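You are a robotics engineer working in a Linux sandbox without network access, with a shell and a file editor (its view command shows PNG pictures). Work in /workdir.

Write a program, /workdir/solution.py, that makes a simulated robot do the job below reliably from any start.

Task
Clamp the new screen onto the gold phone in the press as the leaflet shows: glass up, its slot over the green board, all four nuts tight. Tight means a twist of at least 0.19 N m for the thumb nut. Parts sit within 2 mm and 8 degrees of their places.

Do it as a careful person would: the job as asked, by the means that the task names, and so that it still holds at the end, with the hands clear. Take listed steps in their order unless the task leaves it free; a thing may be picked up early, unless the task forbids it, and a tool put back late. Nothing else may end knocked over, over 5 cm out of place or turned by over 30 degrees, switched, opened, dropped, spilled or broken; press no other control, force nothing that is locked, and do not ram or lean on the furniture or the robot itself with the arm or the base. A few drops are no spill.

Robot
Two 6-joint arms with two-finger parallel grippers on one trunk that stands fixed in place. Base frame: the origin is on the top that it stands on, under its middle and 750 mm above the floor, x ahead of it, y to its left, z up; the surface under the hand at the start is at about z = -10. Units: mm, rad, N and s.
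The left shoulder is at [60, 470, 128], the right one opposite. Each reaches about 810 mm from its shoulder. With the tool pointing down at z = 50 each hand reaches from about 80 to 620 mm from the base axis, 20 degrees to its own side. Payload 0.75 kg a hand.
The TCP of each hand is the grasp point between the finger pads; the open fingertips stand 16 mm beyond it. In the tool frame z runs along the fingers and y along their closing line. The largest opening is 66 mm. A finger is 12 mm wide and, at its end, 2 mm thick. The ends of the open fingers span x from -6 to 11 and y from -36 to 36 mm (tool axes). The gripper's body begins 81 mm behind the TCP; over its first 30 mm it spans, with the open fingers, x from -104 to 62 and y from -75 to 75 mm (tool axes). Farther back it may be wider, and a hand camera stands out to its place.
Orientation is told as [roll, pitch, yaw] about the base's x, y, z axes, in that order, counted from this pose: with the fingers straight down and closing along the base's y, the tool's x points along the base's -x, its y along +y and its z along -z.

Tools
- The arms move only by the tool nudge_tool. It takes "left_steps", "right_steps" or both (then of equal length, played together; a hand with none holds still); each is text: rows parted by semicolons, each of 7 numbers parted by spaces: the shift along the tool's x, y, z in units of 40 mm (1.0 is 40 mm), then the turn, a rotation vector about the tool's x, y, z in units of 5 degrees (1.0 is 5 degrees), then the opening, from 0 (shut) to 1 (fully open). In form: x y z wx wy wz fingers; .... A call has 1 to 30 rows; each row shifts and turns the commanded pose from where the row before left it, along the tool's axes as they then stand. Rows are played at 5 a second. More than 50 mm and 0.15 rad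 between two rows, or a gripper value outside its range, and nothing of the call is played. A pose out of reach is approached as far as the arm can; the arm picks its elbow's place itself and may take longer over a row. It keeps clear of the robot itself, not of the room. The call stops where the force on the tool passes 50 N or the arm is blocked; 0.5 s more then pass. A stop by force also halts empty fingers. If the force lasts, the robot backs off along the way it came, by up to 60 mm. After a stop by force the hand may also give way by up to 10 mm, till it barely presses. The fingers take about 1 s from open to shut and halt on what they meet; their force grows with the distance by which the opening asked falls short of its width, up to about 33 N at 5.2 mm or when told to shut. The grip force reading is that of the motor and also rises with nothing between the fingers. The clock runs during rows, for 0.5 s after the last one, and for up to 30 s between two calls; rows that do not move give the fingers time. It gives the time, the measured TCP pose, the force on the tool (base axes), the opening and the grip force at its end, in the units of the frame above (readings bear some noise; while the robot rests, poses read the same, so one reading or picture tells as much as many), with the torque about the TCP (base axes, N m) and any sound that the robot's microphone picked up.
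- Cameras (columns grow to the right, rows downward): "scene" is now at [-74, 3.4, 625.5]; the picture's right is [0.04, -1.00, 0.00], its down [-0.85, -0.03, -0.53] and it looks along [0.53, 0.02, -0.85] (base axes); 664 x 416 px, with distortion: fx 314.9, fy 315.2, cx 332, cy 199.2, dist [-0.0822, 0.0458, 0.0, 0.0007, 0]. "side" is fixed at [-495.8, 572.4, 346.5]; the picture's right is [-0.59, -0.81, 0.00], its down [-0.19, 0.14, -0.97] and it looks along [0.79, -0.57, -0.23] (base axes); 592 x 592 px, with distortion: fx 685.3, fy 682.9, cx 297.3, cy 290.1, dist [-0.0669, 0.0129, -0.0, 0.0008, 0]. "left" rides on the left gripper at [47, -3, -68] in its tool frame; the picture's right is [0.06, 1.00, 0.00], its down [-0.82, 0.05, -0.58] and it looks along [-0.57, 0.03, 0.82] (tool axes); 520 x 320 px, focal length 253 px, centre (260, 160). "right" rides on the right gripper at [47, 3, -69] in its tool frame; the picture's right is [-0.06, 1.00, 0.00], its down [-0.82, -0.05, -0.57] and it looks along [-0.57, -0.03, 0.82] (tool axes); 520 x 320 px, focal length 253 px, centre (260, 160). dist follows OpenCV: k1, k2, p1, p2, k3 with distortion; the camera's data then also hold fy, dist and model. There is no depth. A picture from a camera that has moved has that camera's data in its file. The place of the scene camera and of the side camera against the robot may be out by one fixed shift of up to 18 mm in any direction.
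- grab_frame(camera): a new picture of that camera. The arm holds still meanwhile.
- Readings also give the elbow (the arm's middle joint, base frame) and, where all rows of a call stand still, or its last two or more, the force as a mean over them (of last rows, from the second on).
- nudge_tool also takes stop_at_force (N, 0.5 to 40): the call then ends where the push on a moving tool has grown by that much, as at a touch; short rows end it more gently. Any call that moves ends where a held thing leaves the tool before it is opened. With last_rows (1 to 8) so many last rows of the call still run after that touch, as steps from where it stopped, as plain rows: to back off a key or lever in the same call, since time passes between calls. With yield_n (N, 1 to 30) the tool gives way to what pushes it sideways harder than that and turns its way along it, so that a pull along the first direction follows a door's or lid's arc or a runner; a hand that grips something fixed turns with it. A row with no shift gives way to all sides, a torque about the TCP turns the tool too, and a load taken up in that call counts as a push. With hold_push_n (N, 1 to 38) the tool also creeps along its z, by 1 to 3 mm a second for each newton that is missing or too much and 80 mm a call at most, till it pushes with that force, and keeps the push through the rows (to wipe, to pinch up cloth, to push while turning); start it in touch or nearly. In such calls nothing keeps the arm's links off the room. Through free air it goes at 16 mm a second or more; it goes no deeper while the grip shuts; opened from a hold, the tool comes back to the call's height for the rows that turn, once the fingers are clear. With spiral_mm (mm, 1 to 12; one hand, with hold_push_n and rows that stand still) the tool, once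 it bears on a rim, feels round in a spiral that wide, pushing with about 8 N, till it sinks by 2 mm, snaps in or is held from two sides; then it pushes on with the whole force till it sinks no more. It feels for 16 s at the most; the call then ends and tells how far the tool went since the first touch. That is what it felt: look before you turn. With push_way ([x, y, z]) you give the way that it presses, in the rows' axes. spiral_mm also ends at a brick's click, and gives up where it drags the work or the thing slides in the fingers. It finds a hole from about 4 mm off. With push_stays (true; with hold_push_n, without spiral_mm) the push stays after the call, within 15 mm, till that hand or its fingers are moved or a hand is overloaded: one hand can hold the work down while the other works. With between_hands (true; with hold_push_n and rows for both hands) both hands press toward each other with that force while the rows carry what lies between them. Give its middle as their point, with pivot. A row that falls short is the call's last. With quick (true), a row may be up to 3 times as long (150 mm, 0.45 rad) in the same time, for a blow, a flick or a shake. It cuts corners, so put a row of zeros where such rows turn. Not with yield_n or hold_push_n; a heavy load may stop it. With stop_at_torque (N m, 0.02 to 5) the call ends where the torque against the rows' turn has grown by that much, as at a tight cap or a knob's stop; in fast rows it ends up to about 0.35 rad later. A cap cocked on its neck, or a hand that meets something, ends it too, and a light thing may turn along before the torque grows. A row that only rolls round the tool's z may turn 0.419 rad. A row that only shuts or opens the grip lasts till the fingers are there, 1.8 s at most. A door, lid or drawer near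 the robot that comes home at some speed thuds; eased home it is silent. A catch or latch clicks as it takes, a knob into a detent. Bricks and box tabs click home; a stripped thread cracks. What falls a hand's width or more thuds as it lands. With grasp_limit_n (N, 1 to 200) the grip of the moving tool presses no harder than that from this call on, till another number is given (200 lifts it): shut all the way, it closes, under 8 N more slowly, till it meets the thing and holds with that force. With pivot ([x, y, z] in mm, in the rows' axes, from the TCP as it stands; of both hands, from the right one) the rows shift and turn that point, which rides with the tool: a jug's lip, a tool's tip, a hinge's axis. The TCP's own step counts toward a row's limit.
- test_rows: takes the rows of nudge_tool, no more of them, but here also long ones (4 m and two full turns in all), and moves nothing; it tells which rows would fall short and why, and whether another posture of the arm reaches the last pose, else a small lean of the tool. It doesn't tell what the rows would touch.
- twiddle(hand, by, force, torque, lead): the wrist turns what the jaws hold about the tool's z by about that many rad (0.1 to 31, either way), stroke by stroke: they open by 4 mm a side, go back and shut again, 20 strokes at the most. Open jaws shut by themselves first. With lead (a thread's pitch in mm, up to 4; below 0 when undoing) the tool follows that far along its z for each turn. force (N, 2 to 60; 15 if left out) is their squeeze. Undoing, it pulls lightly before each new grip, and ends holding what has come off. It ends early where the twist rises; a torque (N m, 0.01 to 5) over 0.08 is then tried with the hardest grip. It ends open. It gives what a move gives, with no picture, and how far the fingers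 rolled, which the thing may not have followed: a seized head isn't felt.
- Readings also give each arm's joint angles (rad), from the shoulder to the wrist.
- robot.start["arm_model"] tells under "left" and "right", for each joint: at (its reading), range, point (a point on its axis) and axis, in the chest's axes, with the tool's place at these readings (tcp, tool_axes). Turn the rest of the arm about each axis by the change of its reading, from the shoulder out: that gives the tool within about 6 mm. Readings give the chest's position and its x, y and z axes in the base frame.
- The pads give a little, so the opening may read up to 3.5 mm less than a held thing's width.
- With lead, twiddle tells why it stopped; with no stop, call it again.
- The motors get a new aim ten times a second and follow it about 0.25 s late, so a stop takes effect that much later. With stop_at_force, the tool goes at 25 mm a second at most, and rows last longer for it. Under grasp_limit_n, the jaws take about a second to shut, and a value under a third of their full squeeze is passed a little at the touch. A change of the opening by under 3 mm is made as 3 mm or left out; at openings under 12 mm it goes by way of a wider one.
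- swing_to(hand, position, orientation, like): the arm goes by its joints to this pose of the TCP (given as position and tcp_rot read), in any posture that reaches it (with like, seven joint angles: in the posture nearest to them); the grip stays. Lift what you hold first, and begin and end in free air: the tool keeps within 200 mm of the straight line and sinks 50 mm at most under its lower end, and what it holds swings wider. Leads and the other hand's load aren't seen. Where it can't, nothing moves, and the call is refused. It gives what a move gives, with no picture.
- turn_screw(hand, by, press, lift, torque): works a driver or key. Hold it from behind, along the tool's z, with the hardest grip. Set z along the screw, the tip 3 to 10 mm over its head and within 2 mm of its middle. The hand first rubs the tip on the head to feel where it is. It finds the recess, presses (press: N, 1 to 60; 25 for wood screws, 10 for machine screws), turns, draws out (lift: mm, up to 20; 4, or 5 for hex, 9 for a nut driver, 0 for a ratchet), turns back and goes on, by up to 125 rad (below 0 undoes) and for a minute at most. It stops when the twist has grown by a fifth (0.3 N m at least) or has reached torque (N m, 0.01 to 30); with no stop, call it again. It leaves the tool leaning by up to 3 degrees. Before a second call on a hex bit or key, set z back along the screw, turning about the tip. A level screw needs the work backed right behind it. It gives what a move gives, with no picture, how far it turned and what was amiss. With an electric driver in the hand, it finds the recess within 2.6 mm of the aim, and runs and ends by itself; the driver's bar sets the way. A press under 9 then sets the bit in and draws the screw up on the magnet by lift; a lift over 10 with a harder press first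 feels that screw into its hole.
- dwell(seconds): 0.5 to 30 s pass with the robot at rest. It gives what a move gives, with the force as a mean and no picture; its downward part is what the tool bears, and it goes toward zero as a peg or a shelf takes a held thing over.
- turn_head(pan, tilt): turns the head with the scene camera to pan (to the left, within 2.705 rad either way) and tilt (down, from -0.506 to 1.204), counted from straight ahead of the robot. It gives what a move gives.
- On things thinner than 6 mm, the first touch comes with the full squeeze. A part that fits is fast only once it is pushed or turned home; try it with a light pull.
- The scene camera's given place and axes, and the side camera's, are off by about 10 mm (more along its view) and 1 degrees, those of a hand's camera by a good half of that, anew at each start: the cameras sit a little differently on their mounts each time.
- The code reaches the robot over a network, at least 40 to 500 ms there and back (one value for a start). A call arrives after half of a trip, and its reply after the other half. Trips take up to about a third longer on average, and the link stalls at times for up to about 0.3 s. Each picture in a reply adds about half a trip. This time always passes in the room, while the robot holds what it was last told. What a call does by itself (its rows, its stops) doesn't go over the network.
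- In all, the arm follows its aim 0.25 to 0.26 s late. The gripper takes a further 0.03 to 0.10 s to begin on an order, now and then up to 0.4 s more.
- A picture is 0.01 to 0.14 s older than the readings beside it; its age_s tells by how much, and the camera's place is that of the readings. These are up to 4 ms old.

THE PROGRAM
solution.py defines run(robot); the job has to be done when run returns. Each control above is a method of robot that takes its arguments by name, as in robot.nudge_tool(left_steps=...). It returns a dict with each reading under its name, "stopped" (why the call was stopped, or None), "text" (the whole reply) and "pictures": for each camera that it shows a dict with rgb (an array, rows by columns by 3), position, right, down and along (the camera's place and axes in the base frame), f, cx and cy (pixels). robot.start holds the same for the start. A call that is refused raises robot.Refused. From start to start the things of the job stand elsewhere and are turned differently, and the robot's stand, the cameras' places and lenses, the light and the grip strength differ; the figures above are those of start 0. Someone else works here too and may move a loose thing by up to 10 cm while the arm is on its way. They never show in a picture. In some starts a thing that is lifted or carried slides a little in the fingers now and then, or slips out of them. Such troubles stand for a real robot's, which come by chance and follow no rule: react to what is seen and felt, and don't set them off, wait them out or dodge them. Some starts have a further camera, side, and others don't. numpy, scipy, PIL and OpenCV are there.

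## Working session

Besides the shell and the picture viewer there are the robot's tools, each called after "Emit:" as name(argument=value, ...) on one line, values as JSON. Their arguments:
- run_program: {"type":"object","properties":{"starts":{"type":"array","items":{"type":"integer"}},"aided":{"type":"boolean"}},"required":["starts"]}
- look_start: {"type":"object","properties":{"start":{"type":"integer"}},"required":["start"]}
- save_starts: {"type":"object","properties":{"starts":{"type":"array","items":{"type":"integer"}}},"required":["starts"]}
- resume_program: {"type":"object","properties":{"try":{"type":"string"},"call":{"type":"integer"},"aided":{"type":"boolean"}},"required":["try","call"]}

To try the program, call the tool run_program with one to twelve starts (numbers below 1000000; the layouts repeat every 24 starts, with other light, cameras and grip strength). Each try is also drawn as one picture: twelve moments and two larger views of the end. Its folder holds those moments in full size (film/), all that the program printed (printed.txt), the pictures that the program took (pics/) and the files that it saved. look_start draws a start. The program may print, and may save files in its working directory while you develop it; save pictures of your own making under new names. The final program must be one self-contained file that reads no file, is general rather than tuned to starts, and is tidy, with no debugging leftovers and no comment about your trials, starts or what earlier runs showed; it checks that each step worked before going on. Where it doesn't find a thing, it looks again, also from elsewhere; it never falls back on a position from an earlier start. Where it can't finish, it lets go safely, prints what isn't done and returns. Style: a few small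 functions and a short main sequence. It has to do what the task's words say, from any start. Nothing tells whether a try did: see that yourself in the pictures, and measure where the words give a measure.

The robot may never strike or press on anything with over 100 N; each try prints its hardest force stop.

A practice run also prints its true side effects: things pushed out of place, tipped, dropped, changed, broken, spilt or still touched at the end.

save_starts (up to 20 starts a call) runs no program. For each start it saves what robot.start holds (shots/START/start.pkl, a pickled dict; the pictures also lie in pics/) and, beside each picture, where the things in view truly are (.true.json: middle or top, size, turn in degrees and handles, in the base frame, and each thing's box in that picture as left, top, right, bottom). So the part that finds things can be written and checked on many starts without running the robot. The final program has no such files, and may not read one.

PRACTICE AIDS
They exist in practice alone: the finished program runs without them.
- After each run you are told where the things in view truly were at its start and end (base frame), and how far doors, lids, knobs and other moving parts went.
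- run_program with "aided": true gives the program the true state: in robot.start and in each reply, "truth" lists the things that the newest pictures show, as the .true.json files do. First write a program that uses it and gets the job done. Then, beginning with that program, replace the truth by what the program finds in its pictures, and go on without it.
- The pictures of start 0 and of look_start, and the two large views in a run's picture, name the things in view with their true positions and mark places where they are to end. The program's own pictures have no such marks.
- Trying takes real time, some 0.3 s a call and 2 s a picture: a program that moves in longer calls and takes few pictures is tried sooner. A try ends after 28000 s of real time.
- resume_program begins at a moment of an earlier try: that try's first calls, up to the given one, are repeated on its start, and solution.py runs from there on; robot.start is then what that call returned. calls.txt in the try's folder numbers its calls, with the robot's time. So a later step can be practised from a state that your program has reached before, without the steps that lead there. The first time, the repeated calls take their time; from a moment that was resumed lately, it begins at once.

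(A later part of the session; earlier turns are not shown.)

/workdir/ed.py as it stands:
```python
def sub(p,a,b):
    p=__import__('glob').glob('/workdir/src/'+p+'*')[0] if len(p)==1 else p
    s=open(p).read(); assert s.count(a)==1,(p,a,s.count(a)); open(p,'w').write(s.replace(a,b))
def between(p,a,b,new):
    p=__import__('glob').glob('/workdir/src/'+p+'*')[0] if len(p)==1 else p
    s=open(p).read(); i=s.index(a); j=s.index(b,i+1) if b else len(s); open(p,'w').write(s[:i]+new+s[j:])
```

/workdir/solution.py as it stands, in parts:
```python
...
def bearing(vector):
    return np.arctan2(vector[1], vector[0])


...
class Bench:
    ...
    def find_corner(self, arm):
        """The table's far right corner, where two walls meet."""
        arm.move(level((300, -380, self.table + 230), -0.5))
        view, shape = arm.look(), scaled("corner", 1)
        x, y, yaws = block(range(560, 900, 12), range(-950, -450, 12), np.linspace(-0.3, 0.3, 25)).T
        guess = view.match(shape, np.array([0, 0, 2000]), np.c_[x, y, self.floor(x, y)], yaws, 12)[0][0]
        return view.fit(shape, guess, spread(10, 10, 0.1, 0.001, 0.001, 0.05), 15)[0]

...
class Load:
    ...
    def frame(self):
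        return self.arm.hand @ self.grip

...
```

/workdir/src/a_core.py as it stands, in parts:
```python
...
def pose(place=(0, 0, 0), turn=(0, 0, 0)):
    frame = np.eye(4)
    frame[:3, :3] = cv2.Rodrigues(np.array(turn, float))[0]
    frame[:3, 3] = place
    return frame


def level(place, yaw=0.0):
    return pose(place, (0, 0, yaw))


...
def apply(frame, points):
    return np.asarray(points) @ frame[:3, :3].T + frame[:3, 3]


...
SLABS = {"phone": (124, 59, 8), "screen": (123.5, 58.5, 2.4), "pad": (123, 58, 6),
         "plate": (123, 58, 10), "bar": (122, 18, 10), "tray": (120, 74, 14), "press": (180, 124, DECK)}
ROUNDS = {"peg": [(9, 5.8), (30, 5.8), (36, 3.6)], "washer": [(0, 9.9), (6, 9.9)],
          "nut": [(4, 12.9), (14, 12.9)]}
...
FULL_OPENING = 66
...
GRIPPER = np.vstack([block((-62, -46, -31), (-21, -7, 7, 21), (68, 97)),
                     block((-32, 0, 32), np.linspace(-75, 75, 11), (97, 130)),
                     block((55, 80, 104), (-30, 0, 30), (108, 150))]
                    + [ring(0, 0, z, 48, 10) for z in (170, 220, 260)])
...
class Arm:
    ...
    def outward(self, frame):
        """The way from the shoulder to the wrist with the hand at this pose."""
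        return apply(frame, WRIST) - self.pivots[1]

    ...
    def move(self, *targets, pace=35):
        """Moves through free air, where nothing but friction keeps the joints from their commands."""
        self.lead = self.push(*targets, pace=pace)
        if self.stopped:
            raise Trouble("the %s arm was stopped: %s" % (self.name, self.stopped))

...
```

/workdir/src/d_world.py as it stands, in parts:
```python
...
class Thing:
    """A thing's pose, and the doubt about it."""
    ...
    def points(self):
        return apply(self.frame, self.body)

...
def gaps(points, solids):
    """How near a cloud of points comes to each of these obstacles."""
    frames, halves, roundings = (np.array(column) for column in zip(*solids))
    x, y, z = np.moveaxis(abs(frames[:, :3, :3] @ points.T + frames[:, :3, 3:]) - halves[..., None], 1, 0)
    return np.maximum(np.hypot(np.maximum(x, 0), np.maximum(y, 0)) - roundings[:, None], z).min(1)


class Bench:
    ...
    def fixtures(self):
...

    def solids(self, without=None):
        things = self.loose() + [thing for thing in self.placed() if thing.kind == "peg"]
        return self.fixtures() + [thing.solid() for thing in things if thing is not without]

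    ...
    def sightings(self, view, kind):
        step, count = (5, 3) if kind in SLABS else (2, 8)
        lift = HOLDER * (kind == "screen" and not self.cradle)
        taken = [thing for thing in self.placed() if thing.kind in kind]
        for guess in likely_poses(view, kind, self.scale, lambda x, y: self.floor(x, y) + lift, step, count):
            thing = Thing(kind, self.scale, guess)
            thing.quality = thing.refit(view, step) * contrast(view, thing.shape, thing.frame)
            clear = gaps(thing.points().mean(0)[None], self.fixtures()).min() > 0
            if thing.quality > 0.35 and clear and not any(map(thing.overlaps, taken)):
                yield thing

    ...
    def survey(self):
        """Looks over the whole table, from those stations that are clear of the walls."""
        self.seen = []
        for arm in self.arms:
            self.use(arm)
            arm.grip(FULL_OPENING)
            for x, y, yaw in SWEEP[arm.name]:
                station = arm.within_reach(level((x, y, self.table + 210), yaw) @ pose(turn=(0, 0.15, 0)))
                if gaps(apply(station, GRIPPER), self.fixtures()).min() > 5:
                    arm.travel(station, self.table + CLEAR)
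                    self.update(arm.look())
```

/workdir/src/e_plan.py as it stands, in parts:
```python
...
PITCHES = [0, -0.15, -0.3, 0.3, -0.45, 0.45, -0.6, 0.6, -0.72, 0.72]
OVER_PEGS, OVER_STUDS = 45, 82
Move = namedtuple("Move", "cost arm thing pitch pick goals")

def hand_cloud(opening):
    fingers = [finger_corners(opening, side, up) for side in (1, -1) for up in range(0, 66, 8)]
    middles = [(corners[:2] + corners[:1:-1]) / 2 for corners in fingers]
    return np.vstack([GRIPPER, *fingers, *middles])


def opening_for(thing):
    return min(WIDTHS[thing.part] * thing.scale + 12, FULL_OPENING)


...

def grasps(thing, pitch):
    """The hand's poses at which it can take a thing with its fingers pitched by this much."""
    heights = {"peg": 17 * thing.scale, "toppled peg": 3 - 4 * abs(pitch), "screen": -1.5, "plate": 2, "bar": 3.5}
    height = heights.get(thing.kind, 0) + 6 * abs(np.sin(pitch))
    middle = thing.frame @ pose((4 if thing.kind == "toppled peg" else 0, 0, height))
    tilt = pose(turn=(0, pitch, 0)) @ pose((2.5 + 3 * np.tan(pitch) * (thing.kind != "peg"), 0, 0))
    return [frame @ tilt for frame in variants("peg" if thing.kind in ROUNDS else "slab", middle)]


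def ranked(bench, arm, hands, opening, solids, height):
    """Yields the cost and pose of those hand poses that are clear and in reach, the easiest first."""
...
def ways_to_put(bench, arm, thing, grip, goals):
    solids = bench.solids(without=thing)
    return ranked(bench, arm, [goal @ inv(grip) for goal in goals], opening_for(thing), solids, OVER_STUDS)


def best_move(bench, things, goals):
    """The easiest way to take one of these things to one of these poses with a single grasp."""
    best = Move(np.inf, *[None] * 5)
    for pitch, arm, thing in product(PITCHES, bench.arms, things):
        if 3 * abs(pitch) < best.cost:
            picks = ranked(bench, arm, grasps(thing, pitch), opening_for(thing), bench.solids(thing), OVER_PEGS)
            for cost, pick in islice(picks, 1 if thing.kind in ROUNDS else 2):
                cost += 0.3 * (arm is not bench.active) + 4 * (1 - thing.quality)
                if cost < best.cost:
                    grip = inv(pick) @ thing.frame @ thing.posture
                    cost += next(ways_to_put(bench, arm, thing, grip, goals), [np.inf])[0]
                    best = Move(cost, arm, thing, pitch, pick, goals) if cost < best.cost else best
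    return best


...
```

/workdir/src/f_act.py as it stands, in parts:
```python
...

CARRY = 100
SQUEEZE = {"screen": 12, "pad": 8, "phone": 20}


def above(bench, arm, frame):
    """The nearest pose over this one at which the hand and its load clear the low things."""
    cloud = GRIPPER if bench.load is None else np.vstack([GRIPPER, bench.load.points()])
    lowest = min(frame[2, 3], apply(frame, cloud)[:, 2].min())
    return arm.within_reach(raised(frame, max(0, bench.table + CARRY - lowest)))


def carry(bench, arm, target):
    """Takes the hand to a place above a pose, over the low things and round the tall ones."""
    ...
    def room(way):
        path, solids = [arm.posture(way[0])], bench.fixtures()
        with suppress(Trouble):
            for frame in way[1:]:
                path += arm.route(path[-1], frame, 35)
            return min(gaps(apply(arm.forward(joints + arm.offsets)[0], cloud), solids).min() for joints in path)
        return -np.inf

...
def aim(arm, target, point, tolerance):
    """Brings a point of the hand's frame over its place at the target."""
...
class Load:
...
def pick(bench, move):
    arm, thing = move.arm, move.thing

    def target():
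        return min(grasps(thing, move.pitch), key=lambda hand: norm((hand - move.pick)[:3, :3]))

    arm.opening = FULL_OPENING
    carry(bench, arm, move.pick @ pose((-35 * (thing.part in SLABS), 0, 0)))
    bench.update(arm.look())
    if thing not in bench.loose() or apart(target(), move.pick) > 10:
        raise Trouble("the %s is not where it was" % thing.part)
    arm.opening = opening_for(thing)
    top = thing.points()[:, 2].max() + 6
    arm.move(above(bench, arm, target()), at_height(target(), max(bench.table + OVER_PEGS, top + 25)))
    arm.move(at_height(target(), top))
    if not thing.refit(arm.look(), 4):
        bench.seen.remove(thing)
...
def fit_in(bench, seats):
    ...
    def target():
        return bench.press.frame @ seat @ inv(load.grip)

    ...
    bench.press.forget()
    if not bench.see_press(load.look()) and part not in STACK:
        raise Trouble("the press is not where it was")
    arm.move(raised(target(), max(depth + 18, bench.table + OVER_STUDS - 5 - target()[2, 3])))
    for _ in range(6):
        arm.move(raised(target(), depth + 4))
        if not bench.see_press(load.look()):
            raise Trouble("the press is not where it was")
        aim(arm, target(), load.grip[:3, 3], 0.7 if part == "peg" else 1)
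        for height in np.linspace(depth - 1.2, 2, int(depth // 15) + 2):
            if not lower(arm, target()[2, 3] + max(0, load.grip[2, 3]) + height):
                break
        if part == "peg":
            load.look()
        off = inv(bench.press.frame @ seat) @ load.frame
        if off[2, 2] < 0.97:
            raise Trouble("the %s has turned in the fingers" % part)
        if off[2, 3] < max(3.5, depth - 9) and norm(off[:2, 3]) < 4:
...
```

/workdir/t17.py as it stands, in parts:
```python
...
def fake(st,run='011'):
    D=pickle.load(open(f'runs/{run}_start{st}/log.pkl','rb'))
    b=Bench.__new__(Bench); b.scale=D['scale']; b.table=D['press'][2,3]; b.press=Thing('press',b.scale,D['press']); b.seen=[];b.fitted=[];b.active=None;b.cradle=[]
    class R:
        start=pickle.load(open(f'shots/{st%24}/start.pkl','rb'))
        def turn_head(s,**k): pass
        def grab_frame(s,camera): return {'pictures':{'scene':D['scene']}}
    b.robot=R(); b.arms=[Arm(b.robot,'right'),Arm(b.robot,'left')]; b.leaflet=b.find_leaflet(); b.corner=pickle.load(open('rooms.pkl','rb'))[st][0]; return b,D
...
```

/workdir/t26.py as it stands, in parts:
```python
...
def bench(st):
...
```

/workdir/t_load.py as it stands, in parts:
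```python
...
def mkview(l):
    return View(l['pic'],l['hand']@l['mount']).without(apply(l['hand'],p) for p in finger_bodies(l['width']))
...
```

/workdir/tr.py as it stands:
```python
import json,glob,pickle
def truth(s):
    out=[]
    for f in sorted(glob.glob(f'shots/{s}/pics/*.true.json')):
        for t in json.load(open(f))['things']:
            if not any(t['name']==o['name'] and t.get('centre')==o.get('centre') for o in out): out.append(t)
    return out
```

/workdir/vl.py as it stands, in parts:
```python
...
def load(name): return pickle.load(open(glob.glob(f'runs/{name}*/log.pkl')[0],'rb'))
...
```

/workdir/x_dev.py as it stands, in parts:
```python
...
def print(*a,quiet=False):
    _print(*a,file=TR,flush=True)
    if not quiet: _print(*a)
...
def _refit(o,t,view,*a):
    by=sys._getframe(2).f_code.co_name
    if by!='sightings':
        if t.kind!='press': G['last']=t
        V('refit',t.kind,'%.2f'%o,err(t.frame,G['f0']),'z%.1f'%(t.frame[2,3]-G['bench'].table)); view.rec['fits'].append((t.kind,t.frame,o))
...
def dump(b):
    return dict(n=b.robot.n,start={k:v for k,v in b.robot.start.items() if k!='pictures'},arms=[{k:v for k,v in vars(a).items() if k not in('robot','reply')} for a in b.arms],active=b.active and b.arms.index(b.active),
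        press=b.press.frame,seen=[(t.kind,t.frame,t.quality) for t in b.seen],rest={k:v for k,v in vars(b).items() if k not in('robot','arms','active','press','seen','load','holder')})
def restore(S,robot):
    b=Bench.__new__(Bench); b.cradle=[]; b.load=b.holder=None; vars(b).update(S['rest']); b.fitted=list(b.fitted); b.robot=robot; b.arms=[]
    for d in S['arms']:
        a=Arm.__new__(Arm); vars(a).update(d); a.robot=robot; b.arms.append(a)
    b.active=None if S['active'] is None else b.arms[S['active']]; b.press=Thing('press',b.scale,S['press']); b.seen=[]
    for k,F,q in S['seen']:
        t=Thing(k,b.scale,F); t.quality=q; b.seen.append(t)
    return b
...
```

View /workdir/v/a.png

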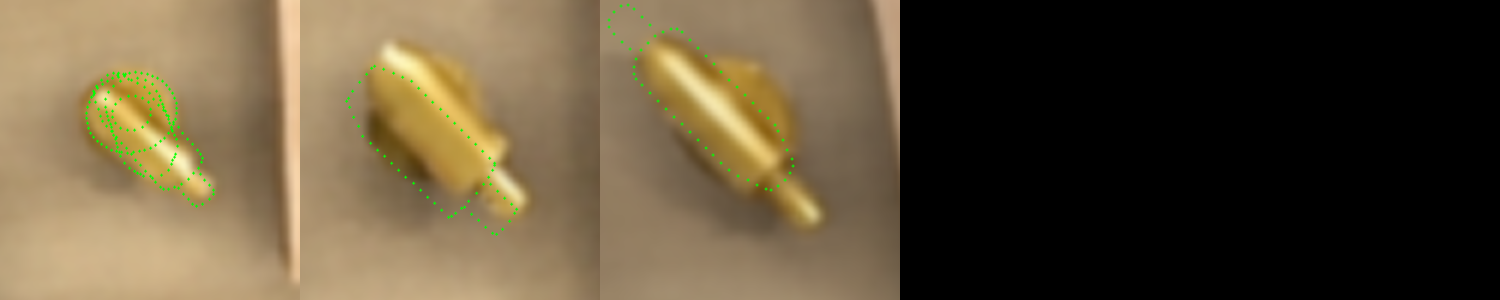

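```bash
cd /workdir && python - <<'E'
from ed import *
sub('e','"cost arm thing pitch pick goals"','"cost arm thing style pick goals"')
sub('e','''def grasps(thing, pitch):
    """The hand's poses at which it can take a thing with its fingers pitched by this much."""''','''def grasps(thing, pitch, shift):
    """The hand's poses at which it takes a thing with its fingers so pitched, and so far off the middle."""''')
sub('e','(4 if thing.kind == "toppled peg" else 0, 0, height)','(4 if thing.kind == "toppled peg" else shift, 0, height)')
between('e','    for pitch, arm, thing in product','    return best\n','''    for shift, pitch, arm, thing in product((0, 35, -35), PITCHES, bench.arms, things):
        if 3 * abs(pitch) + abs(shift) / 5 < best.cost and (thing.kind in SLABS or not shift):
            hands, solids = grasps(thing, pitch, shift), bench.solids(without=thing)
            picks = ranked(bench, arm, hands, opening_for(thing), solids, OVER_PEGS)
            for cost, pick in islice(picks, 1 if thing.kind in ROUNDS else 2):
                cost += abs(shift) / 5 + 0.3 * (arm is not bench.active) + 4 * (1 - thing.quality)
                if cost < best.cost:
                    grip = inv(pick) @ thing.frame @ thing.posture
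                    cost += next(ways_to_put(bench, arm, thing, grip, goals), [np.inf])[0]
                if cost < best.cost:
                    best = Move(cost, arm, thing, (pitch, shift), pick, goals)
''')
sub('f','grasps(thing, move.pitch)','grasps(thing, *move.style)')
sub('d','''    def solids(self''','''    def room(self, points):
        return gaps(points, self.fixtures()).min()

    def solids(self''')
sub('d','gaps(thing.points().mean(0)[None], self.fixtures()).min() > 0','self.room(thing.points().mean(0)[None]) > 0')
sub('d','gaps(apply(station, GRIPPER), self.fixtures()).min() > 5','self.room(apply(station, GRIPPER)) > 5')
sub('f','''    carry(bench, arm, move.pick @ pose((-35 * (thing.part in SLABS), 0, 0)))
''','''    behind = above(bench, arm, move.pick @ pose((-35 * (thing.part in SLABS), 0, 0)))
    carry(bench, arm, behind if bench.room(apply(behind, hand_cloud(FULL_OPENING))) > 12 else move.pick)
''')
E
./mk; python t26.py 21 14 3 19 5; ./dev "stop=20"
```

```text
1437 solution.py
21: 1535 solution.py
Traceback (most recent call last):
  File "/workdir/t26.py", line 30, in <module>
    if m.cost>(8 if part in STACK else 4) or m.goals is not goals: print(m.thing.kind,m.arm.name[0],m.pitch,'%.0f'%m.cost,'' if m.goals is goals else 'RELAY',end='| ')
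                                                                                                    ^^^^^^^
AttributeError: 'Move' object has no attribute 'pitch'. Did you mean: 'pick'?
```

```bash
cd /workdir && sed -i 's/m\.pitch/m.style/' t26.py x_dev.py; python t26.py 21 14 3 19 5; cat > t31.py <<'E'
# corner finder on old survey pictures
from t17 import *
for st in (14,17,20,2,7):
    b,D=fake(st)
    class A:
        def move(s,*a): pass
        def look(s): return mkview(min(D['log'],key=lambda l:norm(l['hand'][:2,3]-(390,-470))))
    F=b.find_corner(A()); print(st,F[:2,3],np.degrees(bearing(F[:,0])),b.corner[:2,3],np.degrees(bearing(b.corner[:,0])),b.leaflet.frame[:2,3])
E
python t31.py; python -m pyflakes solution.py 2>&1 | head
```

```text
21: plate r (-0.3, -35) 12 RELAY| 6s
14: toppled peg l (0.45, 0) 11 | peg l (0.72, 0) 6 | peg l (0.72, 0) 8 | phone r (0, 0) 9 | 7s
3: phone l (0, 0) 9 | pad r (0.3, -35) 10 RELAY| 6s
19: phone r (0.3, 0) 3 RELAY| bar r (0.6, 0) 5 | 29s
5: phone r (0, 0) 9 | 9s
14 [ 794.52 -652.53] 6.142158742806087 [ 796.63 -650.29] 6.2801159319283375 [504.14 -62.  ]
17 [ 731.39 -662.5 ] -1.5721591208449393 [ 705.17 -665.55] -1.7071190047603182 [525.12   9.9 ]
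20 [ 810.69 -525.48] 6.758417493872538 [ 705.41 -534.78] 7.000186589561393 [513.99  73.58]
2 [ 767.83 -529.2 ] 5.238348588483935 [ 777.95 -524.87] 6.105822914466129 [504.34  70.99]
7 [ 698.79 -695.96] -1.5710372158495165 [ 688.41 -697.93] -1.6235564613624887 [491.9  -58.89]
python3.13: No module named pyflakes
```

```bash
cd /workdir && ./dev "stop=3"
```

```text
1535 solution.py
```

Emit:
run_program(starts=[0], aided=true)

```text
start 0: the program ran to its end; ended at 114 s after 52 calls; force stops 0; side effects: none; picture: runs/027_start0/film.png
truly, at the start (base frame, mm): press base middle [305.0, 21.0, 25.0], turned -90.0 degrees; brass peg middle [257.0, 131.0, 8.0], turned 27.0 degrees; brass peg middle [331.0, 270.0, -4.0], turned -50.0 degrees; brass peg middle [314.0, 326.0, 8.0], turned 31.0 degrees; brass peg middle [50.0, 199.0, 8.0], turned -168.0 degrees; brass peg middle [516.0, 330.0, 8.0], turned -102.0 degrees; brass peg middle [292.0, -109.0, 8.0], turned 102.0 degrees; gold phone middle [178.0, -165.0, -6.0], turned 21.0 degrees; new screen middle [290.0, -234.0, 3.0], turned 5.0 degrees; blue rubber pad middle [241.0, -406.0, -7.0], turned -68.0 degrees; pressure plate middle [370.0, -291.0, -5.0], turned 6.0 degrees; red clamp bar middle [511.0, -216.0, -5.0], turned 19.0 degrees; red clamp bar middle [392.0, -159.0, -5.0], turned 0.0 degrees; yellow washer middle [310.0, 242.0, -7.0], turned -84.0 degrees; yellow washer middle [412.0, 119.0, -7.0], turned -171.0 degrees; yellow washer middle [161.0, 73.0, -7.0], turned -8.0 degrees
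truly, at the end (base frame, mm): press base middle [305.0, 21.0, 25.0], turned -90.0 degrees; brass peg middle [257.0, 131.0, 8.0], turned 27.0 degrees; brass peg middle [331.0, 270.0, -4.0], turned -50.0 degrees; brass peg middle [314.0, 326.0, 8.0], turned 31.0 degrees; brass peg middle [50.0, 199.0, 8.0], turned -168.0 degrees; brass peg middle [516.0, 330.0, 8.0], turned -102.0 degrees; brass peg middle [292.0, -109.0, 8.0], turned 102.0 degrees; gold phone middle [178.0, -165.0, -6.0], turned 21.0 degrees; new screen middle [290.0, -234.0, 3.0], turned 5.0 degrees; blue rubber pad middle [241.0, -406.0, -7.0], turned -68.0 degrees; pressure plate middle [370.0, -291.0, -5.0], turned 6.0 degrees; red clamp bar middle [511.0, -216.0, -5.0], turned 19.0 degrees; red clamp bar middle [392.0, -159.0, -5.0], turned 0.0 degrees; yellow washer middle [310.0, 242.0, -7.0], turned -84.0 degrees; yellow washer middle [412.0, 119.0, -7.0], turned -171.0 degrees; yellow washer middle [161.0, 73.0, -7.0], turned -8.0 degrees
Traceback (most recent call last):
  File "solution.py", line 1531, in run
    _run(robot)
    ~~~~^^^^^^^
  File "solution.py", line 1426, in run
    bench = Bench(robot)
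  File "solution.py", line 799, in __init__
    self.leaflet, self.corner = self.find_leaflet(), self.find_corner(self.arms[0])
                                ~~~~~~~~~~~~~~~~~^^
  File "solution.py", line 808, in find_leaflet
    if leaflet.refit(view, 12):
       ~~~~~~~~~~~~~^^^^^^^^^^
  File "solution.py", line 1465, in new
    if after: after(o,*a,**k)
              ~~~~~^^^^^^^^^^
  File "solution.py", line 1484, in _refit
    V('refit',t.kind,'%.2f'%o,err(t.frame,G['f0']),'z%.1f'%(t.frame[2,3]-G['bench'].table)); view.rec['fits'].append((t.kind,t.frame,o))
                                                                         ~^^^^^^^^^
KeyError: 'bench'

end: fitted None call 52 t 72 cpu 12
```

```bash
cd /workdir && sed -n '/^survey/,$p' runs/027_start0/trace.txt | cut -c1-110 | head -70
```

```text
(no output)
```

```bash
cd /workdir && sed -i "s/if by!='sightings':/if by!='sightings' and t.kind!='leaflet':/" x_dev.py; ./dev "stop=3"
```

```text
1535 solution.py
```

Emit:
run_program(starts=[0], aided=true)

```text
start 0: the program crashed; ended at 371 s after 191 calls; force stops 0; side effects: none; picture: runs/028_start0/film.png
truly, at the start (base frame, mm): press base middle [305.0, 21.0, 25.0], turned -90.0 degrees; brass peg middle [257.0, 131.0, 8.0], turned 27.0 degrees; brass peg middle [331.0, 270.0, -4.0], turned -50.0 degrees; brass peg middle [314.0, 326.0, 8.0], turned 31.0 degrees; brass peg middle [50.0, 199.0, 8.0], turned -168.0 degrees; brass peg middle [516.0, 330.0, 8.0], turned -102.0 degrees; brass peg middle [292.0, -109.0, 8.0], turned 102.0 degrees; gold phone middle [178.0, -165.0, -6.0], turned 21.0 degrees; new screen middle [290.0, -234.0, 3.0], turned 5.0 degrees; blue rubber pad middle [241.0, -406.0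, -7.0], turned -68.0 degrees; pressure plate middle [370.0, -291.0, -5.0], turned 6.0 degrees; red clamp bar middle [511.0, -216.0, -5.0], turned 19.0 degrees; red clamp bar middle [392.0, -159.0, -5.0], turned 0.0 degrees; yellow washer middle [310.0, 242.0, -7.0], turned -84.0 degrees; yellow washer middle [412.0, 119.0, -7.0], turned -171.0 degrees; yellow washer middle [161.0, 73.0, -7.0], turned -8.0 degrees
truly, at the end (base frame, mm): press base middle [305.0, 21.0, 25.0], turned -90.0 degrees; brass peg middle [340.0, 69.0, 11.0], turned 58.0 degrees; brass peg middle [331.0, 270.0, -4.0], turned -50.0 degrees; brass peg middle [314.0, 326.0, 8.0], turned 31.0 degrees; brass peg middle [305.0, 87.0, 11.0], turned -105.0 degrees; brass peg middle [516.0, 330.0, 8.0], turned -102.0 degrees; brass peg middle [306.0, -44.0, 11.0], turned 101.0 degrees; gold phone middle [178.0, -165.0, -6.0], turned 21.0 degrees; new screen middle [290.0, -234.0, 3.0], turned 5.0 degrees; blue rubber pad middle [241.0, -406.0, -7.0], turned -68.0 degrees; pressure plate middle [370.0, -291.0, -5.0], turned 6.0 degrees; red clamp bar middle [511.0, -216.0, -5.0], turned 19.0 degrees; red clamp bar middle [392.0, -159.0, -5.0], turned 0.0 degrees; yellow washer middle [310.0, 242.0, -7.0], turned -84.0 degrees; yellow washer middle [412.0, 119.0, -7.0], turned -171.0 degrees; yellow washer middle [161.0, 73.0, -7.0], turned -8.0 degrees
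survey 89 s 0.962 [307.9  21.3  -9.8] [ 772. -542.] 4.4 peg0.69 21
end: fitted 3 call 191 t 278 cpu 51 pe0.1 pe0.3 pe0.3
Traceback (most recent call last):
  File "solution.py", line 1535, in run
    pickle.dump(dict(log=LOG,calls=CALLS,states=STATES,moves=G.get('moves'),scale=G['bench'].scale if 'bench' in G else 1),open('log.pkl','wb'))
    ~~~~~~~~~~~^^^^^^^^^^^^^^^^^^^^^^^^^^^^^^^^^^^^^^^^^^^^^^^^^^^^^^^^^^^^^^^^^^^^^^^^^^^^^^^^^^^^^^^^^^^^^^^^^^^^^^^^^^^^^^^^^^^^^^^^^^^^^^^^^
_pickle.PicklingError: Can't pickle <class '<run_path>.Thing'>: import of module '<run_path>' failed
```

```bash
cd /workdir && sed -n '/^survey/,$p' runs/028_start0/trace.txt | cut -c1-110 | head -56
```

```text
survey 89 s 0.962 [307.9  21.3  -9.8] [ 772. -542.] 4.4 peg0.69 21
   89 peg [ 54. 200.] q0.99 left (0, 0) cost 0.8 
      90 move z100.0 [ 4.9  3.8 -0.1 -0.1 -1.2 -0.1] F [ 0.3 -8.6  0.9]
      92 move z63.4 [-1.9 -0.9 -0.3 -0.  -0.  -0.3] F [0.1 0.1 3.4]
      93 move z38.4 [-0.4 -0.3  1.4  0.3  0.  -0.1] F [-1.  -0.5  3.9]
      94 refit peg 1.00 [-0.2  0.1  1.2 -0.1  0.  -0.1] z-1.0
      95 pick z14.3 [ 0.7  1.  -2.  -0.  -0.   0.1] F [-1.5 -1.8  3.1]
      96 refit peg 0.96 [-0.1 -0.   0.7 -0.1  0.1 -0.9] z-0.3
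      97 grip 9.9 33.5
      98 move z37.0 [ 0.4  2.2 -1.7 -0.1  0.  -0. ] F [-0.8  0.  -6.4]
      99 load 0.85 0.92 0.92 [ -1.2   0.  -12.9] pitch -0.4
      100 move z104.2 [-1.5 -0.8 -3.2  0.5  0.7 -0.2] F [-5.   8.5 -1.9]
      101 load 0.85 0.85 1.00 [ -1.6  -0.1 -11.5] pitch -2.0
      101 refit press 0.99 [-0.2  0.2 -0.3  0.   0.1 -0. ] z-0.3
      102 move z77.0 [-1.6 -1.3 -1.3 -0.2  0.1  0.2] F [-0.1 -1.5  3.8]
      103 move z28.6 [ 1.3  1.4 -0.7 -0.2  0.1  0.2] F [ 0.4 -1.1  2.9]
      104 load 0.92 [ -1.2  -0.  -12.1] pitch -1.6
      104 refit press 0.89 [-0.4 -0.2 -0.4  0.1  0.1 -0.1] z-0.7
      106 trim [1.7 1.5] -> [-0.6  1.1]
      108 trim [-0.6  1.1] -> [-0.7  1.3]
      110 trim [-0.7  1.3] -> [ 0.3 -0.3]
      111 lower z21.2 [ 1.4 -1.6  3.  -0.4 -0.3 -0. ] F [-1.6  0.8  2.6]
      112 lower z19.2 [ 1.7 -2.7  4.8 -0.8 -0.4  0.4] F [-0.3  2.6  6.1]
      113 lower z17.2 [ 1.8 -3.1  6.8 -0.8 -0.5  0.4] F [ 2.4 -5.1 10.2]
      114 load 0.92 [ -1.2   0.  -12.2] pitch -1.4
      115 move z35.9 [ 2.2 -1.7  3.6 -0.4 -0.4  0.1] F [ 1.2 -2.7 -4.5]
      116 move z29.0 [ 0.8 -0.5  0.7  0.   0.   0.4] F [ 0.7 -0.5  2.5]
      117 load 0.92 [ -1.1   0.1 -12.1] pitch -1.7
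      117 refit press 0.91 [ 0.2 -0.2 -0.2  0.   0.  -0. ] z-0.9
      119 trim [ 0.8 -0.6] -> [-1.2  1.1]
      121 trim [-1.2  1.1] -> [-0.2  0.1]
      122 lower z21.1 [ 0.6 -1.1  2.  -0.2 -0.3 -0.1] F [ 0.5 -1.4  2.6]
      123 lower z15.6 [-0.1 -0.1  1.2 -0.1 -0.1 -0.1] F [-0.2 -0.6  3.4]
      124 load 0.92 [ -1.2   0.1 -11.8] pitch -2.0
      126 grip 23.1 0.0
      127 move z82.0 [ 0.3 -0.7 -0.2 -0.  -0.1  0.1] F [ 1.2 -0.4 -4.9]
      128 grip 65.7 0.0
      129 refit press 0.86 [ 0.2  0.4  0.2 -0.1 -0.   0. ] z-0.7
      129 refit peg 0.85 [-0.1 -0.1 -0.1  0.  -0.  -0.1] z4.1
      129 CONFIRM peg [-0.1  0.1 -0.1]
step 1 peg call 129 t 201
   129 peg [ 293. -110.] q0.95 right (0, 0) cost 1.2 
      130 move z190.0 [ 0.7  0.6  1.1 -1.3 -0.6 -0.6] F [ 6.4 -2.   1.9]
      131 move z100.0 [ 1.7 -5.8 -5.9 -1.4  0.1 -0.3] F [-5.4 -9.4 -1.4]
      133 move z65.3 [ 0.3  1.9 -0.2  0.4 -0.2 -0. ] F [0.8 1.3 3. ]
      134 move z40.3 [-0.5  0.2  0.8  0.  -0.   0.3] F [0.2 1.5 2.6]
      135 refit peg 1.00 [ 0.7 -0.4 -0.2  0.1  0.  -0.3] z-0.5
      136 pick z14.8 [ 1.   1.1 -1.2  0.  -0.2 -0. ] F [1.3 2.9 3. ]
      137 refit peg 0.88 [ 0.   0.2  0.2  0.3 -0.1 -0.7] z-0.3
      138 grip 9.9 32.8
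      139 move z37.7 [ 0.4  0.  -2.3 -0.1 -0.   0. ] F [-0.7 -0.6 -6.3]
      140 load 0.81 0.73 0.80 [ -1.5   0.1 -13.5] pitch -0.2
      141 move z104.8 [ 0.7 -2.1  0.1 -0.4 -0.   0. ] F [ -5.2 -12.3  -1.9]
      142 load 0.81 0.88 0.79 [ -1.1  -0.  -13.6] pitch -0.5
      142 refit press 0.91 [ 0.6 -0.4  1.  -0.  -0.   0.1] z0.2
      143 move z77.0 [ 0.1  0.7  0.6 -0.   0.1 -0.3] F [2.3 1.1 3.9]
```

```bash
cd /workdir && python - <<'E'
from ed import *
sub('f','''        aim(arm, target(), load.grip[:3, 3], 0.7 if part == "peg" else 1)
''','''        short = apply(level((0, 0, 0), bearing(arm.outward(target()))), (-DRIFT, 0, 0))
        aim(arm, pose(short) @ target(), load.grip[:3, 3], 0.7 if part == "peg" else 1)
''')
sub('f','CARRY = 100\n','CARRY = 100\nDRIFT = 0.9  # a hand that is pushed down strays away from its shoulder\n')
sub('x_dev.py',"'seen','load','holder')}","'seen','load','holder','leaflet')},leaflet=b.leaflet.frame")
sub('x_dev.py',"b.seen=[]\n","b.seen=[]; b.leaflet=Thing('leaflet',b.scale,S['leaflet'])\n")
E
./dev "stop=99"
```

```text
1537 solution.py
```

Emit:
run_program(starts=[0,1,2,3,4,6,7,8,9,10,11,12], aided=true)

```text
start 0: the program ran to its end; ended at 1703 s after 1005 calls; force stops 0; side effects: none; picture: runs/029_start0/film.png
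truly, at the start (base frame, mm): press base middle [305.0, 21.0, 25.0], turned -90.0 degrees; brass peg middle [257.0, 131.0, 8.0], turned 27.0 degrees; brass peg middle [331.0, 270.0, -4.0], turned -50.0 degrees; brass peg middle [314.0, 326.0, 8.0], turned 31.0 degrees; brass peg middle [50.0, 199.0, 8.0], turned -168.0 degrees; brass peg middle [516.0, 330.0, 8.0], turned -102.0 degrees; brass peg middle [292.0, -109.0, 8.0], turned 102.0 degrees; gold phone middle [178.0, -165.0, -6.0], turned 21.0 degrees; new screen middle [290.0, -234.0, 3.0], turned 5.0 degrees; blue rubber pad middle [241.0, -406.0, -7.0], turned -68.0 degrees; pressure plate middle [370.0, -291.0, -5.0], turned 6.0 degrees; red clamp bar middle [511.0, -216.0, -5.0], turned 19.0 degrees; red clamp bar middle [392.0, -159.0, -5.0], turned 0.0 degrees; yellow washer middle [310.0, 242.0, -7.0], turned -84.0 degrees; yellow washer middle [412.0, 119.0, -7.0], turned -171.0 degrees; yellow washer middle [161.0, 73.0, -7.0], turned -8.0 degrees
truly, at the end (base frame, mm): press base middle [312.0, 33.0, 25.0], turned -83.0 degrees; brass peg middle [341.0, 85.0, 11.0], turned 65.0 degrees; brass peg middle [352.0, -10.0, 11.0], turned 29.0 degrees; brass peg middle [272.0, 77.0, 11.0], turned -54.0 degrees; brass peg middle [304.0, 98.0, 11.0], turned -99.0 degrees; brass peg middle [282.0, -18.0, 11.0], turned -36.0 degrees; brass peg middle [319.0, -32.0, 11.0], turned 108.0 degrees; gold phone middle [311.0, 33.0, 10.0], turned 96.0 degrees; new screen middle [311.0, 33.0, 15.0], turned 96.0 degrees; blue rubber pad middle [312.0, 33.0, 19.0], turned -85.0 degrees; pressure plate middle [299.0, -336.0, -5.0], turned 4.0 degrees; red clamp bar middle [511.0, -216.0, -5.0], turned 19.0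 degrees; red clamp bar middle [392.0, -159.0, -5.0], turned 0.0 degrees; yellow washer middle [310.0, 242.0, -7.0], turned -84.0 degrees; yellow washer middle [412.0, 119.0, -7.0], turned -171.0 degrees; yellow washer middle [161.0, 73.0, -7.0], turned -8.0 degrees
survey 89 s 0.961 [307.9  21.3  -9.5] [ 772. -543.] 4.3 peg0.68 21
   TROUBLE 267 pick
Looking again: the peg is not where it was.
   TROUBLE 276 pick
Looking again: the peg is not where it was.
   TROUBLE 375 fit_in
Looking again: the peg does not go in.
   TROUBLE 392 pick
Looking again: the peg is not where it was.
   427 toppled peg [208. 458.] q0.60 left (0, 0) cost 3.6 RELAY [410.   15.8]
   TROUBLE 429 pick
Looking again: the peg is not where it was.
   TROUBLE 438 pick
Looking again: the peg is not where it was.
   TROUBLE 555 fit_in
Looking again: the peg does not go in.
   TROUBLE 669 fit_in
Looking again: the peg does not go in.
   TROUBLE 771 fit_in
Looking again: the peg does not go in.
   TROUBLE 788 pick
Looking again: the peg is not where it was.
   793 toppled peg [193.  45.] q0.81 left (0.3, 0) cost 4.1 RELAY [410.   15.8]
   TROUBLE 951 pick
Looking again: the plate is not where it was.
   TROUBLE 962 pick
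Looking again: the peg is not where it was.
   TROUBLE 971 pick
Looking again: the peg is not where it was.
   TROUBLE 980 pick
Looking again: the peg is not where it was.
   TROUBLE 987 pick
Looking again: the peg is not where it was.
   TROUBLE 995 pick
Looking again: the peg is not where it was.
   TROUBLE 1002 pick
Not done, since the peg is not where it was. Parts left to fit: peg, plate, bar, washer, nut. The nuts are not all tight.
end: fitted 8 call 1005 t 2013 cpu 156 pe0.4 pe0.5 pe0.1 pe0.3 pe0.2 pe0.3 ph0.7 sc0.9 pa0.9

start 1: the program ran to its end; ended at 860 s after 489 calls; force stops 0; side effects: none; picture: runs/029_start1/film.png
truly, at the start (base frame, mm): press base middle [211.0, -217.0, 37.0], turned 5.0 degrees; brass peg middle [361.0, 48.0, 25.0], turned 147.0 degrees; brass peg middle [370.0, -60.0, 19.0], turned -156.0 degrees; brass peg middle [335.0, -33.0, 19.0], turned -43.0 degrees; brass peg middle [406.0, -243.0, 19.0], turned 1.0 degrees; brass peg middle [349.0, -206.0, 19.0], turned -97.0 degrees; brass peg middle [297.0, 102.0, 19.0], turned 158.0 degrees; gold phone middle [317.0, -345.0, 4.0], turned -14.0 degrees; new screen middle [339.0, -448.0, 12.0], turned 0.0 degrees; blue rubber pad middle [177.0, -592.0, 3.0], turned 63.0 degrees; pressure plate middle [518.0, -446.0, 5.0], turned 12.0 degrees; red clamp bar middle [462.0, -122.0, 5.0], turned -149.0 degrees; red clamp bar middle [468.0, -323.0, 5.0], turned 32.0 degrees; yellow washer middle [461.0, 6.0, 3.0], turned -158.0 degrees; yellow washer middle [144.0, 42.0, 3.0], turned -31.0 degrees; yellow washer middle [368.0, 46.0, 3.0], turned -106.0 degrees
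truly, at the end (base frame, mm): press base middle [211.0, -216.0, 37.0], turned 5.0 degrees; brass peg middle [203.0, -220.0, 24.0], turned -14.0 degrees; brass peg middle [136.0, -270.0, 21.0], turned 14.0 degrees; brass peg middle [381.0, -175.0, 6.0], turned -132.0 degrees; brass peg middle [231.0, -217.0, 24.0], turned -121.0 degrees; brass peg middle [162.0, -246.0, 24.0], turned 21.0 degrees; brass peg middle [279.0, -164.0, 21.0], turned -50.0 degrees; gold phone middle [317.0, -345.0, 4.0], turned -14.0 degrees; new screen middle [339.0, -448.0, 12.0], turned 0.0 degrees; blue rubber pad middle [177.0, -592.0, 3.0], turned 63.0 degrees; pressure plate middle [518.0, -446.0, 5.0], turned 12.0 degrees; red clamp bar middle [462.0, -122.0, 5.0], turned -149.0 degrees; red clamp bar middle [468.0, -323.0, 5.0], turned 32.0 degrees; yellow washer middle [461.0, 6.0, 3.0], turned -158.0 degrees; yellow washer middle [144.0, 42.0, 3.0], turned -31.0 degrees; yellow washer middle [455.0, 68.0, 3.0], turned -108.0 degrees
survey 86 s 1.054 [ 211.1 -215.5   -2.2] [ 792. -752.] 4.7 was0.55 21
   TROUBLE 152 confirm
Looking again: the peg does not lie on its seat.
   TROUBLE 210 pick
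Looking again: the peg is not where it was.
   TROUBLE 289 pick
Looking again: the peg is not where it was.
   TROUBLE 324 pick
Looking again: the peg is not where it was.
   328 toppled peg [233. 245.] q0.51 left (-0.15, 0) cost 3.9 RELAY [ 178.9 -105. ]
   TROUBLE 331 pick
Looking again: the peg is not where it was.
survey 373 s 1.054 [ 210.8 -214.8   -2.3] [ 792. -752.] 4.7 peg0.58 16
   TROUBLE 376 pick
Looking again: the peg is not where it was.
   TROUBLE 386 pick
Looking again: the peg is not where it was.
   TROUBLE 393 pick
Looking again: the peg is not where it was.
   397 toppled peg [253. 247.] q0.62 left (0, 0) cost 3.6 RELAY [ 178.9 -105. ]
   TROUBLE 400 pick
Looking again: the peg is not where it was.
   TROUBLE 486 fit_in
Not done, since the peg does not go in. Parts left to fit: peg, phone, screen, pad, plate, bar, washer, nut. The nuts are not all tight.
end: fitted 5 call 489 t 958 cpu 143 pe0.4 pe0.3 pe0.4 pe0.1 pe0.6 pe3.4

start 2: the program ran to its end; ended at 1507 s after 714 calls; force stops 0; side effects: none; picture: runs/029_start2/film.png
truly, at the start (base frame, mm): press base middle [179.0, 31.0, 33.0], turned -174.0 degrees; brass peg middle [473.0, 37.0, 16.0], turned -177.0 degrees; brass peg middle [62.0, 61.0, 16.0], turned -87.0 degrees; brass peg middle [171.0, 261.0, 16.0], turned 62.0 degrees; brass peg middle [289.0, 133.0, 16.0], turned -94.0 degrees; brass peg middle [458.0, 306.0, 16.0], turned -29.0 degrees; brass peg middle [230.0, 308.0, 16.0], turned -116.0 degrees; gold phone middle [179.0, -127.0, 3.0], turned -179.0 degrees; new screen middle [236.0, -243.0, 11.0], turned 3.0 degrees; blue rubber pad middle [203.0, -380.0, 2.0], turned -55.0 degrees; pressure plate middle [497.0, -313.0, 4.0], turned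 -105.0 degrees; red clamp bar middle [349.0, -154.0, 4.0], turned -172.0 degrees; red clamp bar middle [468.0, -119.0, 4.0], turned -176.0 degrees; yellow washer middle [72.0, 326.0, 2.0], turned -62.0 degrees; yellow washer middle [317.0, 349.0, 2.0], turned 48.0 degrees; yellow washer middle [344.0, 164.0, 2.0], turned 92.0 degrees
truly, at the end (base frame, mm): press base middle [179.0, 31.0, 33.0], turned -174.0 degrees; brass peg middle [115.0, 25.0, 20.0], turned 129.0 degrees; brass peg middle [129.0, 60.0, 20.0], turned -97.0 degrees; brass peg middle [228.0, 2.0, 20.0], turned -96.0 degrees; brass peg middle [242.0, 37.0, 20.0], turned -119.0 degrees; brass peg middle [135.0, -7.0, 20.0], turned -69.0 degrees; brass peg middle [221.0, 69.0, 20.0], turned -64.0 degrees; gold phone middle [178.0, 31.0, 19.0], turned -174.0 degrees; new screen middle [179.0, 31.0, 24.0], turned -175.0 degrees; blue rubber pad middle [203.0, -380.0, 2.0], turned -55.0 degrees; pressure plate middle [497.0, -313.0, 4.0], turned -105.0 degrees; red clamp bar middle [349.0, -154.0, 4.0], turned -172.0 degrees; red clamp bar middle [468.0, -119.0, 4.0], turned -176.0 degrees; yellow washer middle [72.0, 326.0, 2.0], turned -62.0 degrees; yellow washer middle [317.0, 349.0, 2.0], turned 48.0 degrees; yellow washer middle [344.0, 164.0, 2.0], turned 92.0 degrees
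survey 89 s 0.930 [173.4  33.5  -2.7] [ 768. -527.] 5.4 peg0.74 was0.78 21
   TROUBLE 355 look
Looking again: the pad is not in the hand.
survey 396 s 0.930 [173.1  32.8  -2.9] [ 768. -527.] 5.4  13
   396 pad [ 197. -375.] q0.98 right (0.3, 0) cost 7.2 RELAY [ 165. -105.]
   TROUBLE 413 look
Looking again: the pad is not in the hand.
survey 454 s 0.930 [172.8  32.6  -2.9] [ 768. -527.] 5.4  13
   454 pad [ 197. -375.] q0.98 right (0.3, 0) cost 7.3 RELAY [ 165. -105.]
   TROUBLE 469 look
Looking again: the pad is not in the hand.
survey 510 s 0.930 [173.   32.8  -2.9] [ 768. -527.] 5.4 was0.79 13
   510 pad [ 197. -375.] q0.97 right (0.3, 0) cost 7.2 RELAY [ 165. -105.]
   TROUBLE 533 look
Looking again: the pad is not in the hand.
survey 574 s 0.930 [173.   32.9  -2.8] [ 768. -527.] 5.4  13
   574 pad [ 197. -375.] q0.97 right (0.3, 0) cost 7.5 RELAY [ 165. -105.]
   TROUBLE 585 look
Looking again: the pad is not in the hand.
survey 626 s 0.930 [172.9  32.4  -3. ] [ 768. -527.] 5.4  13
   626 pad [ 197. -375.] q0.95 right (0.3, 0) cost 7.5 RELAY [ 165. -105.]
   TROUBLE 649 look
Looking again: the pad is not in the hand.
survey 690 s 0.930 [173.3  32.8  -2.8] [ 768. -527.] 5.4 was0.80 13
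   690 pad [ 197. -375.] q0.97 right (0.3, 0) cost 7.3 RELAY [ 165. -105.]
   TROUBLE 711 look
Not done, since the pad is not in the hand. Parts left to fit: pad, plate, bar, washer, nut. The nuts are not all tight.
end: fitted 8 call 714 t 1331 cpu 164 pe0.2 pe0.5 pe0.7 pe0.4 pe0.4 pe0.5 ph0.7 sc0.6

start 3: the program ran to its end; ended at 1834 s after 1054 calls; force stops 0; side effects: none; picture: runs/029_start3/film.png
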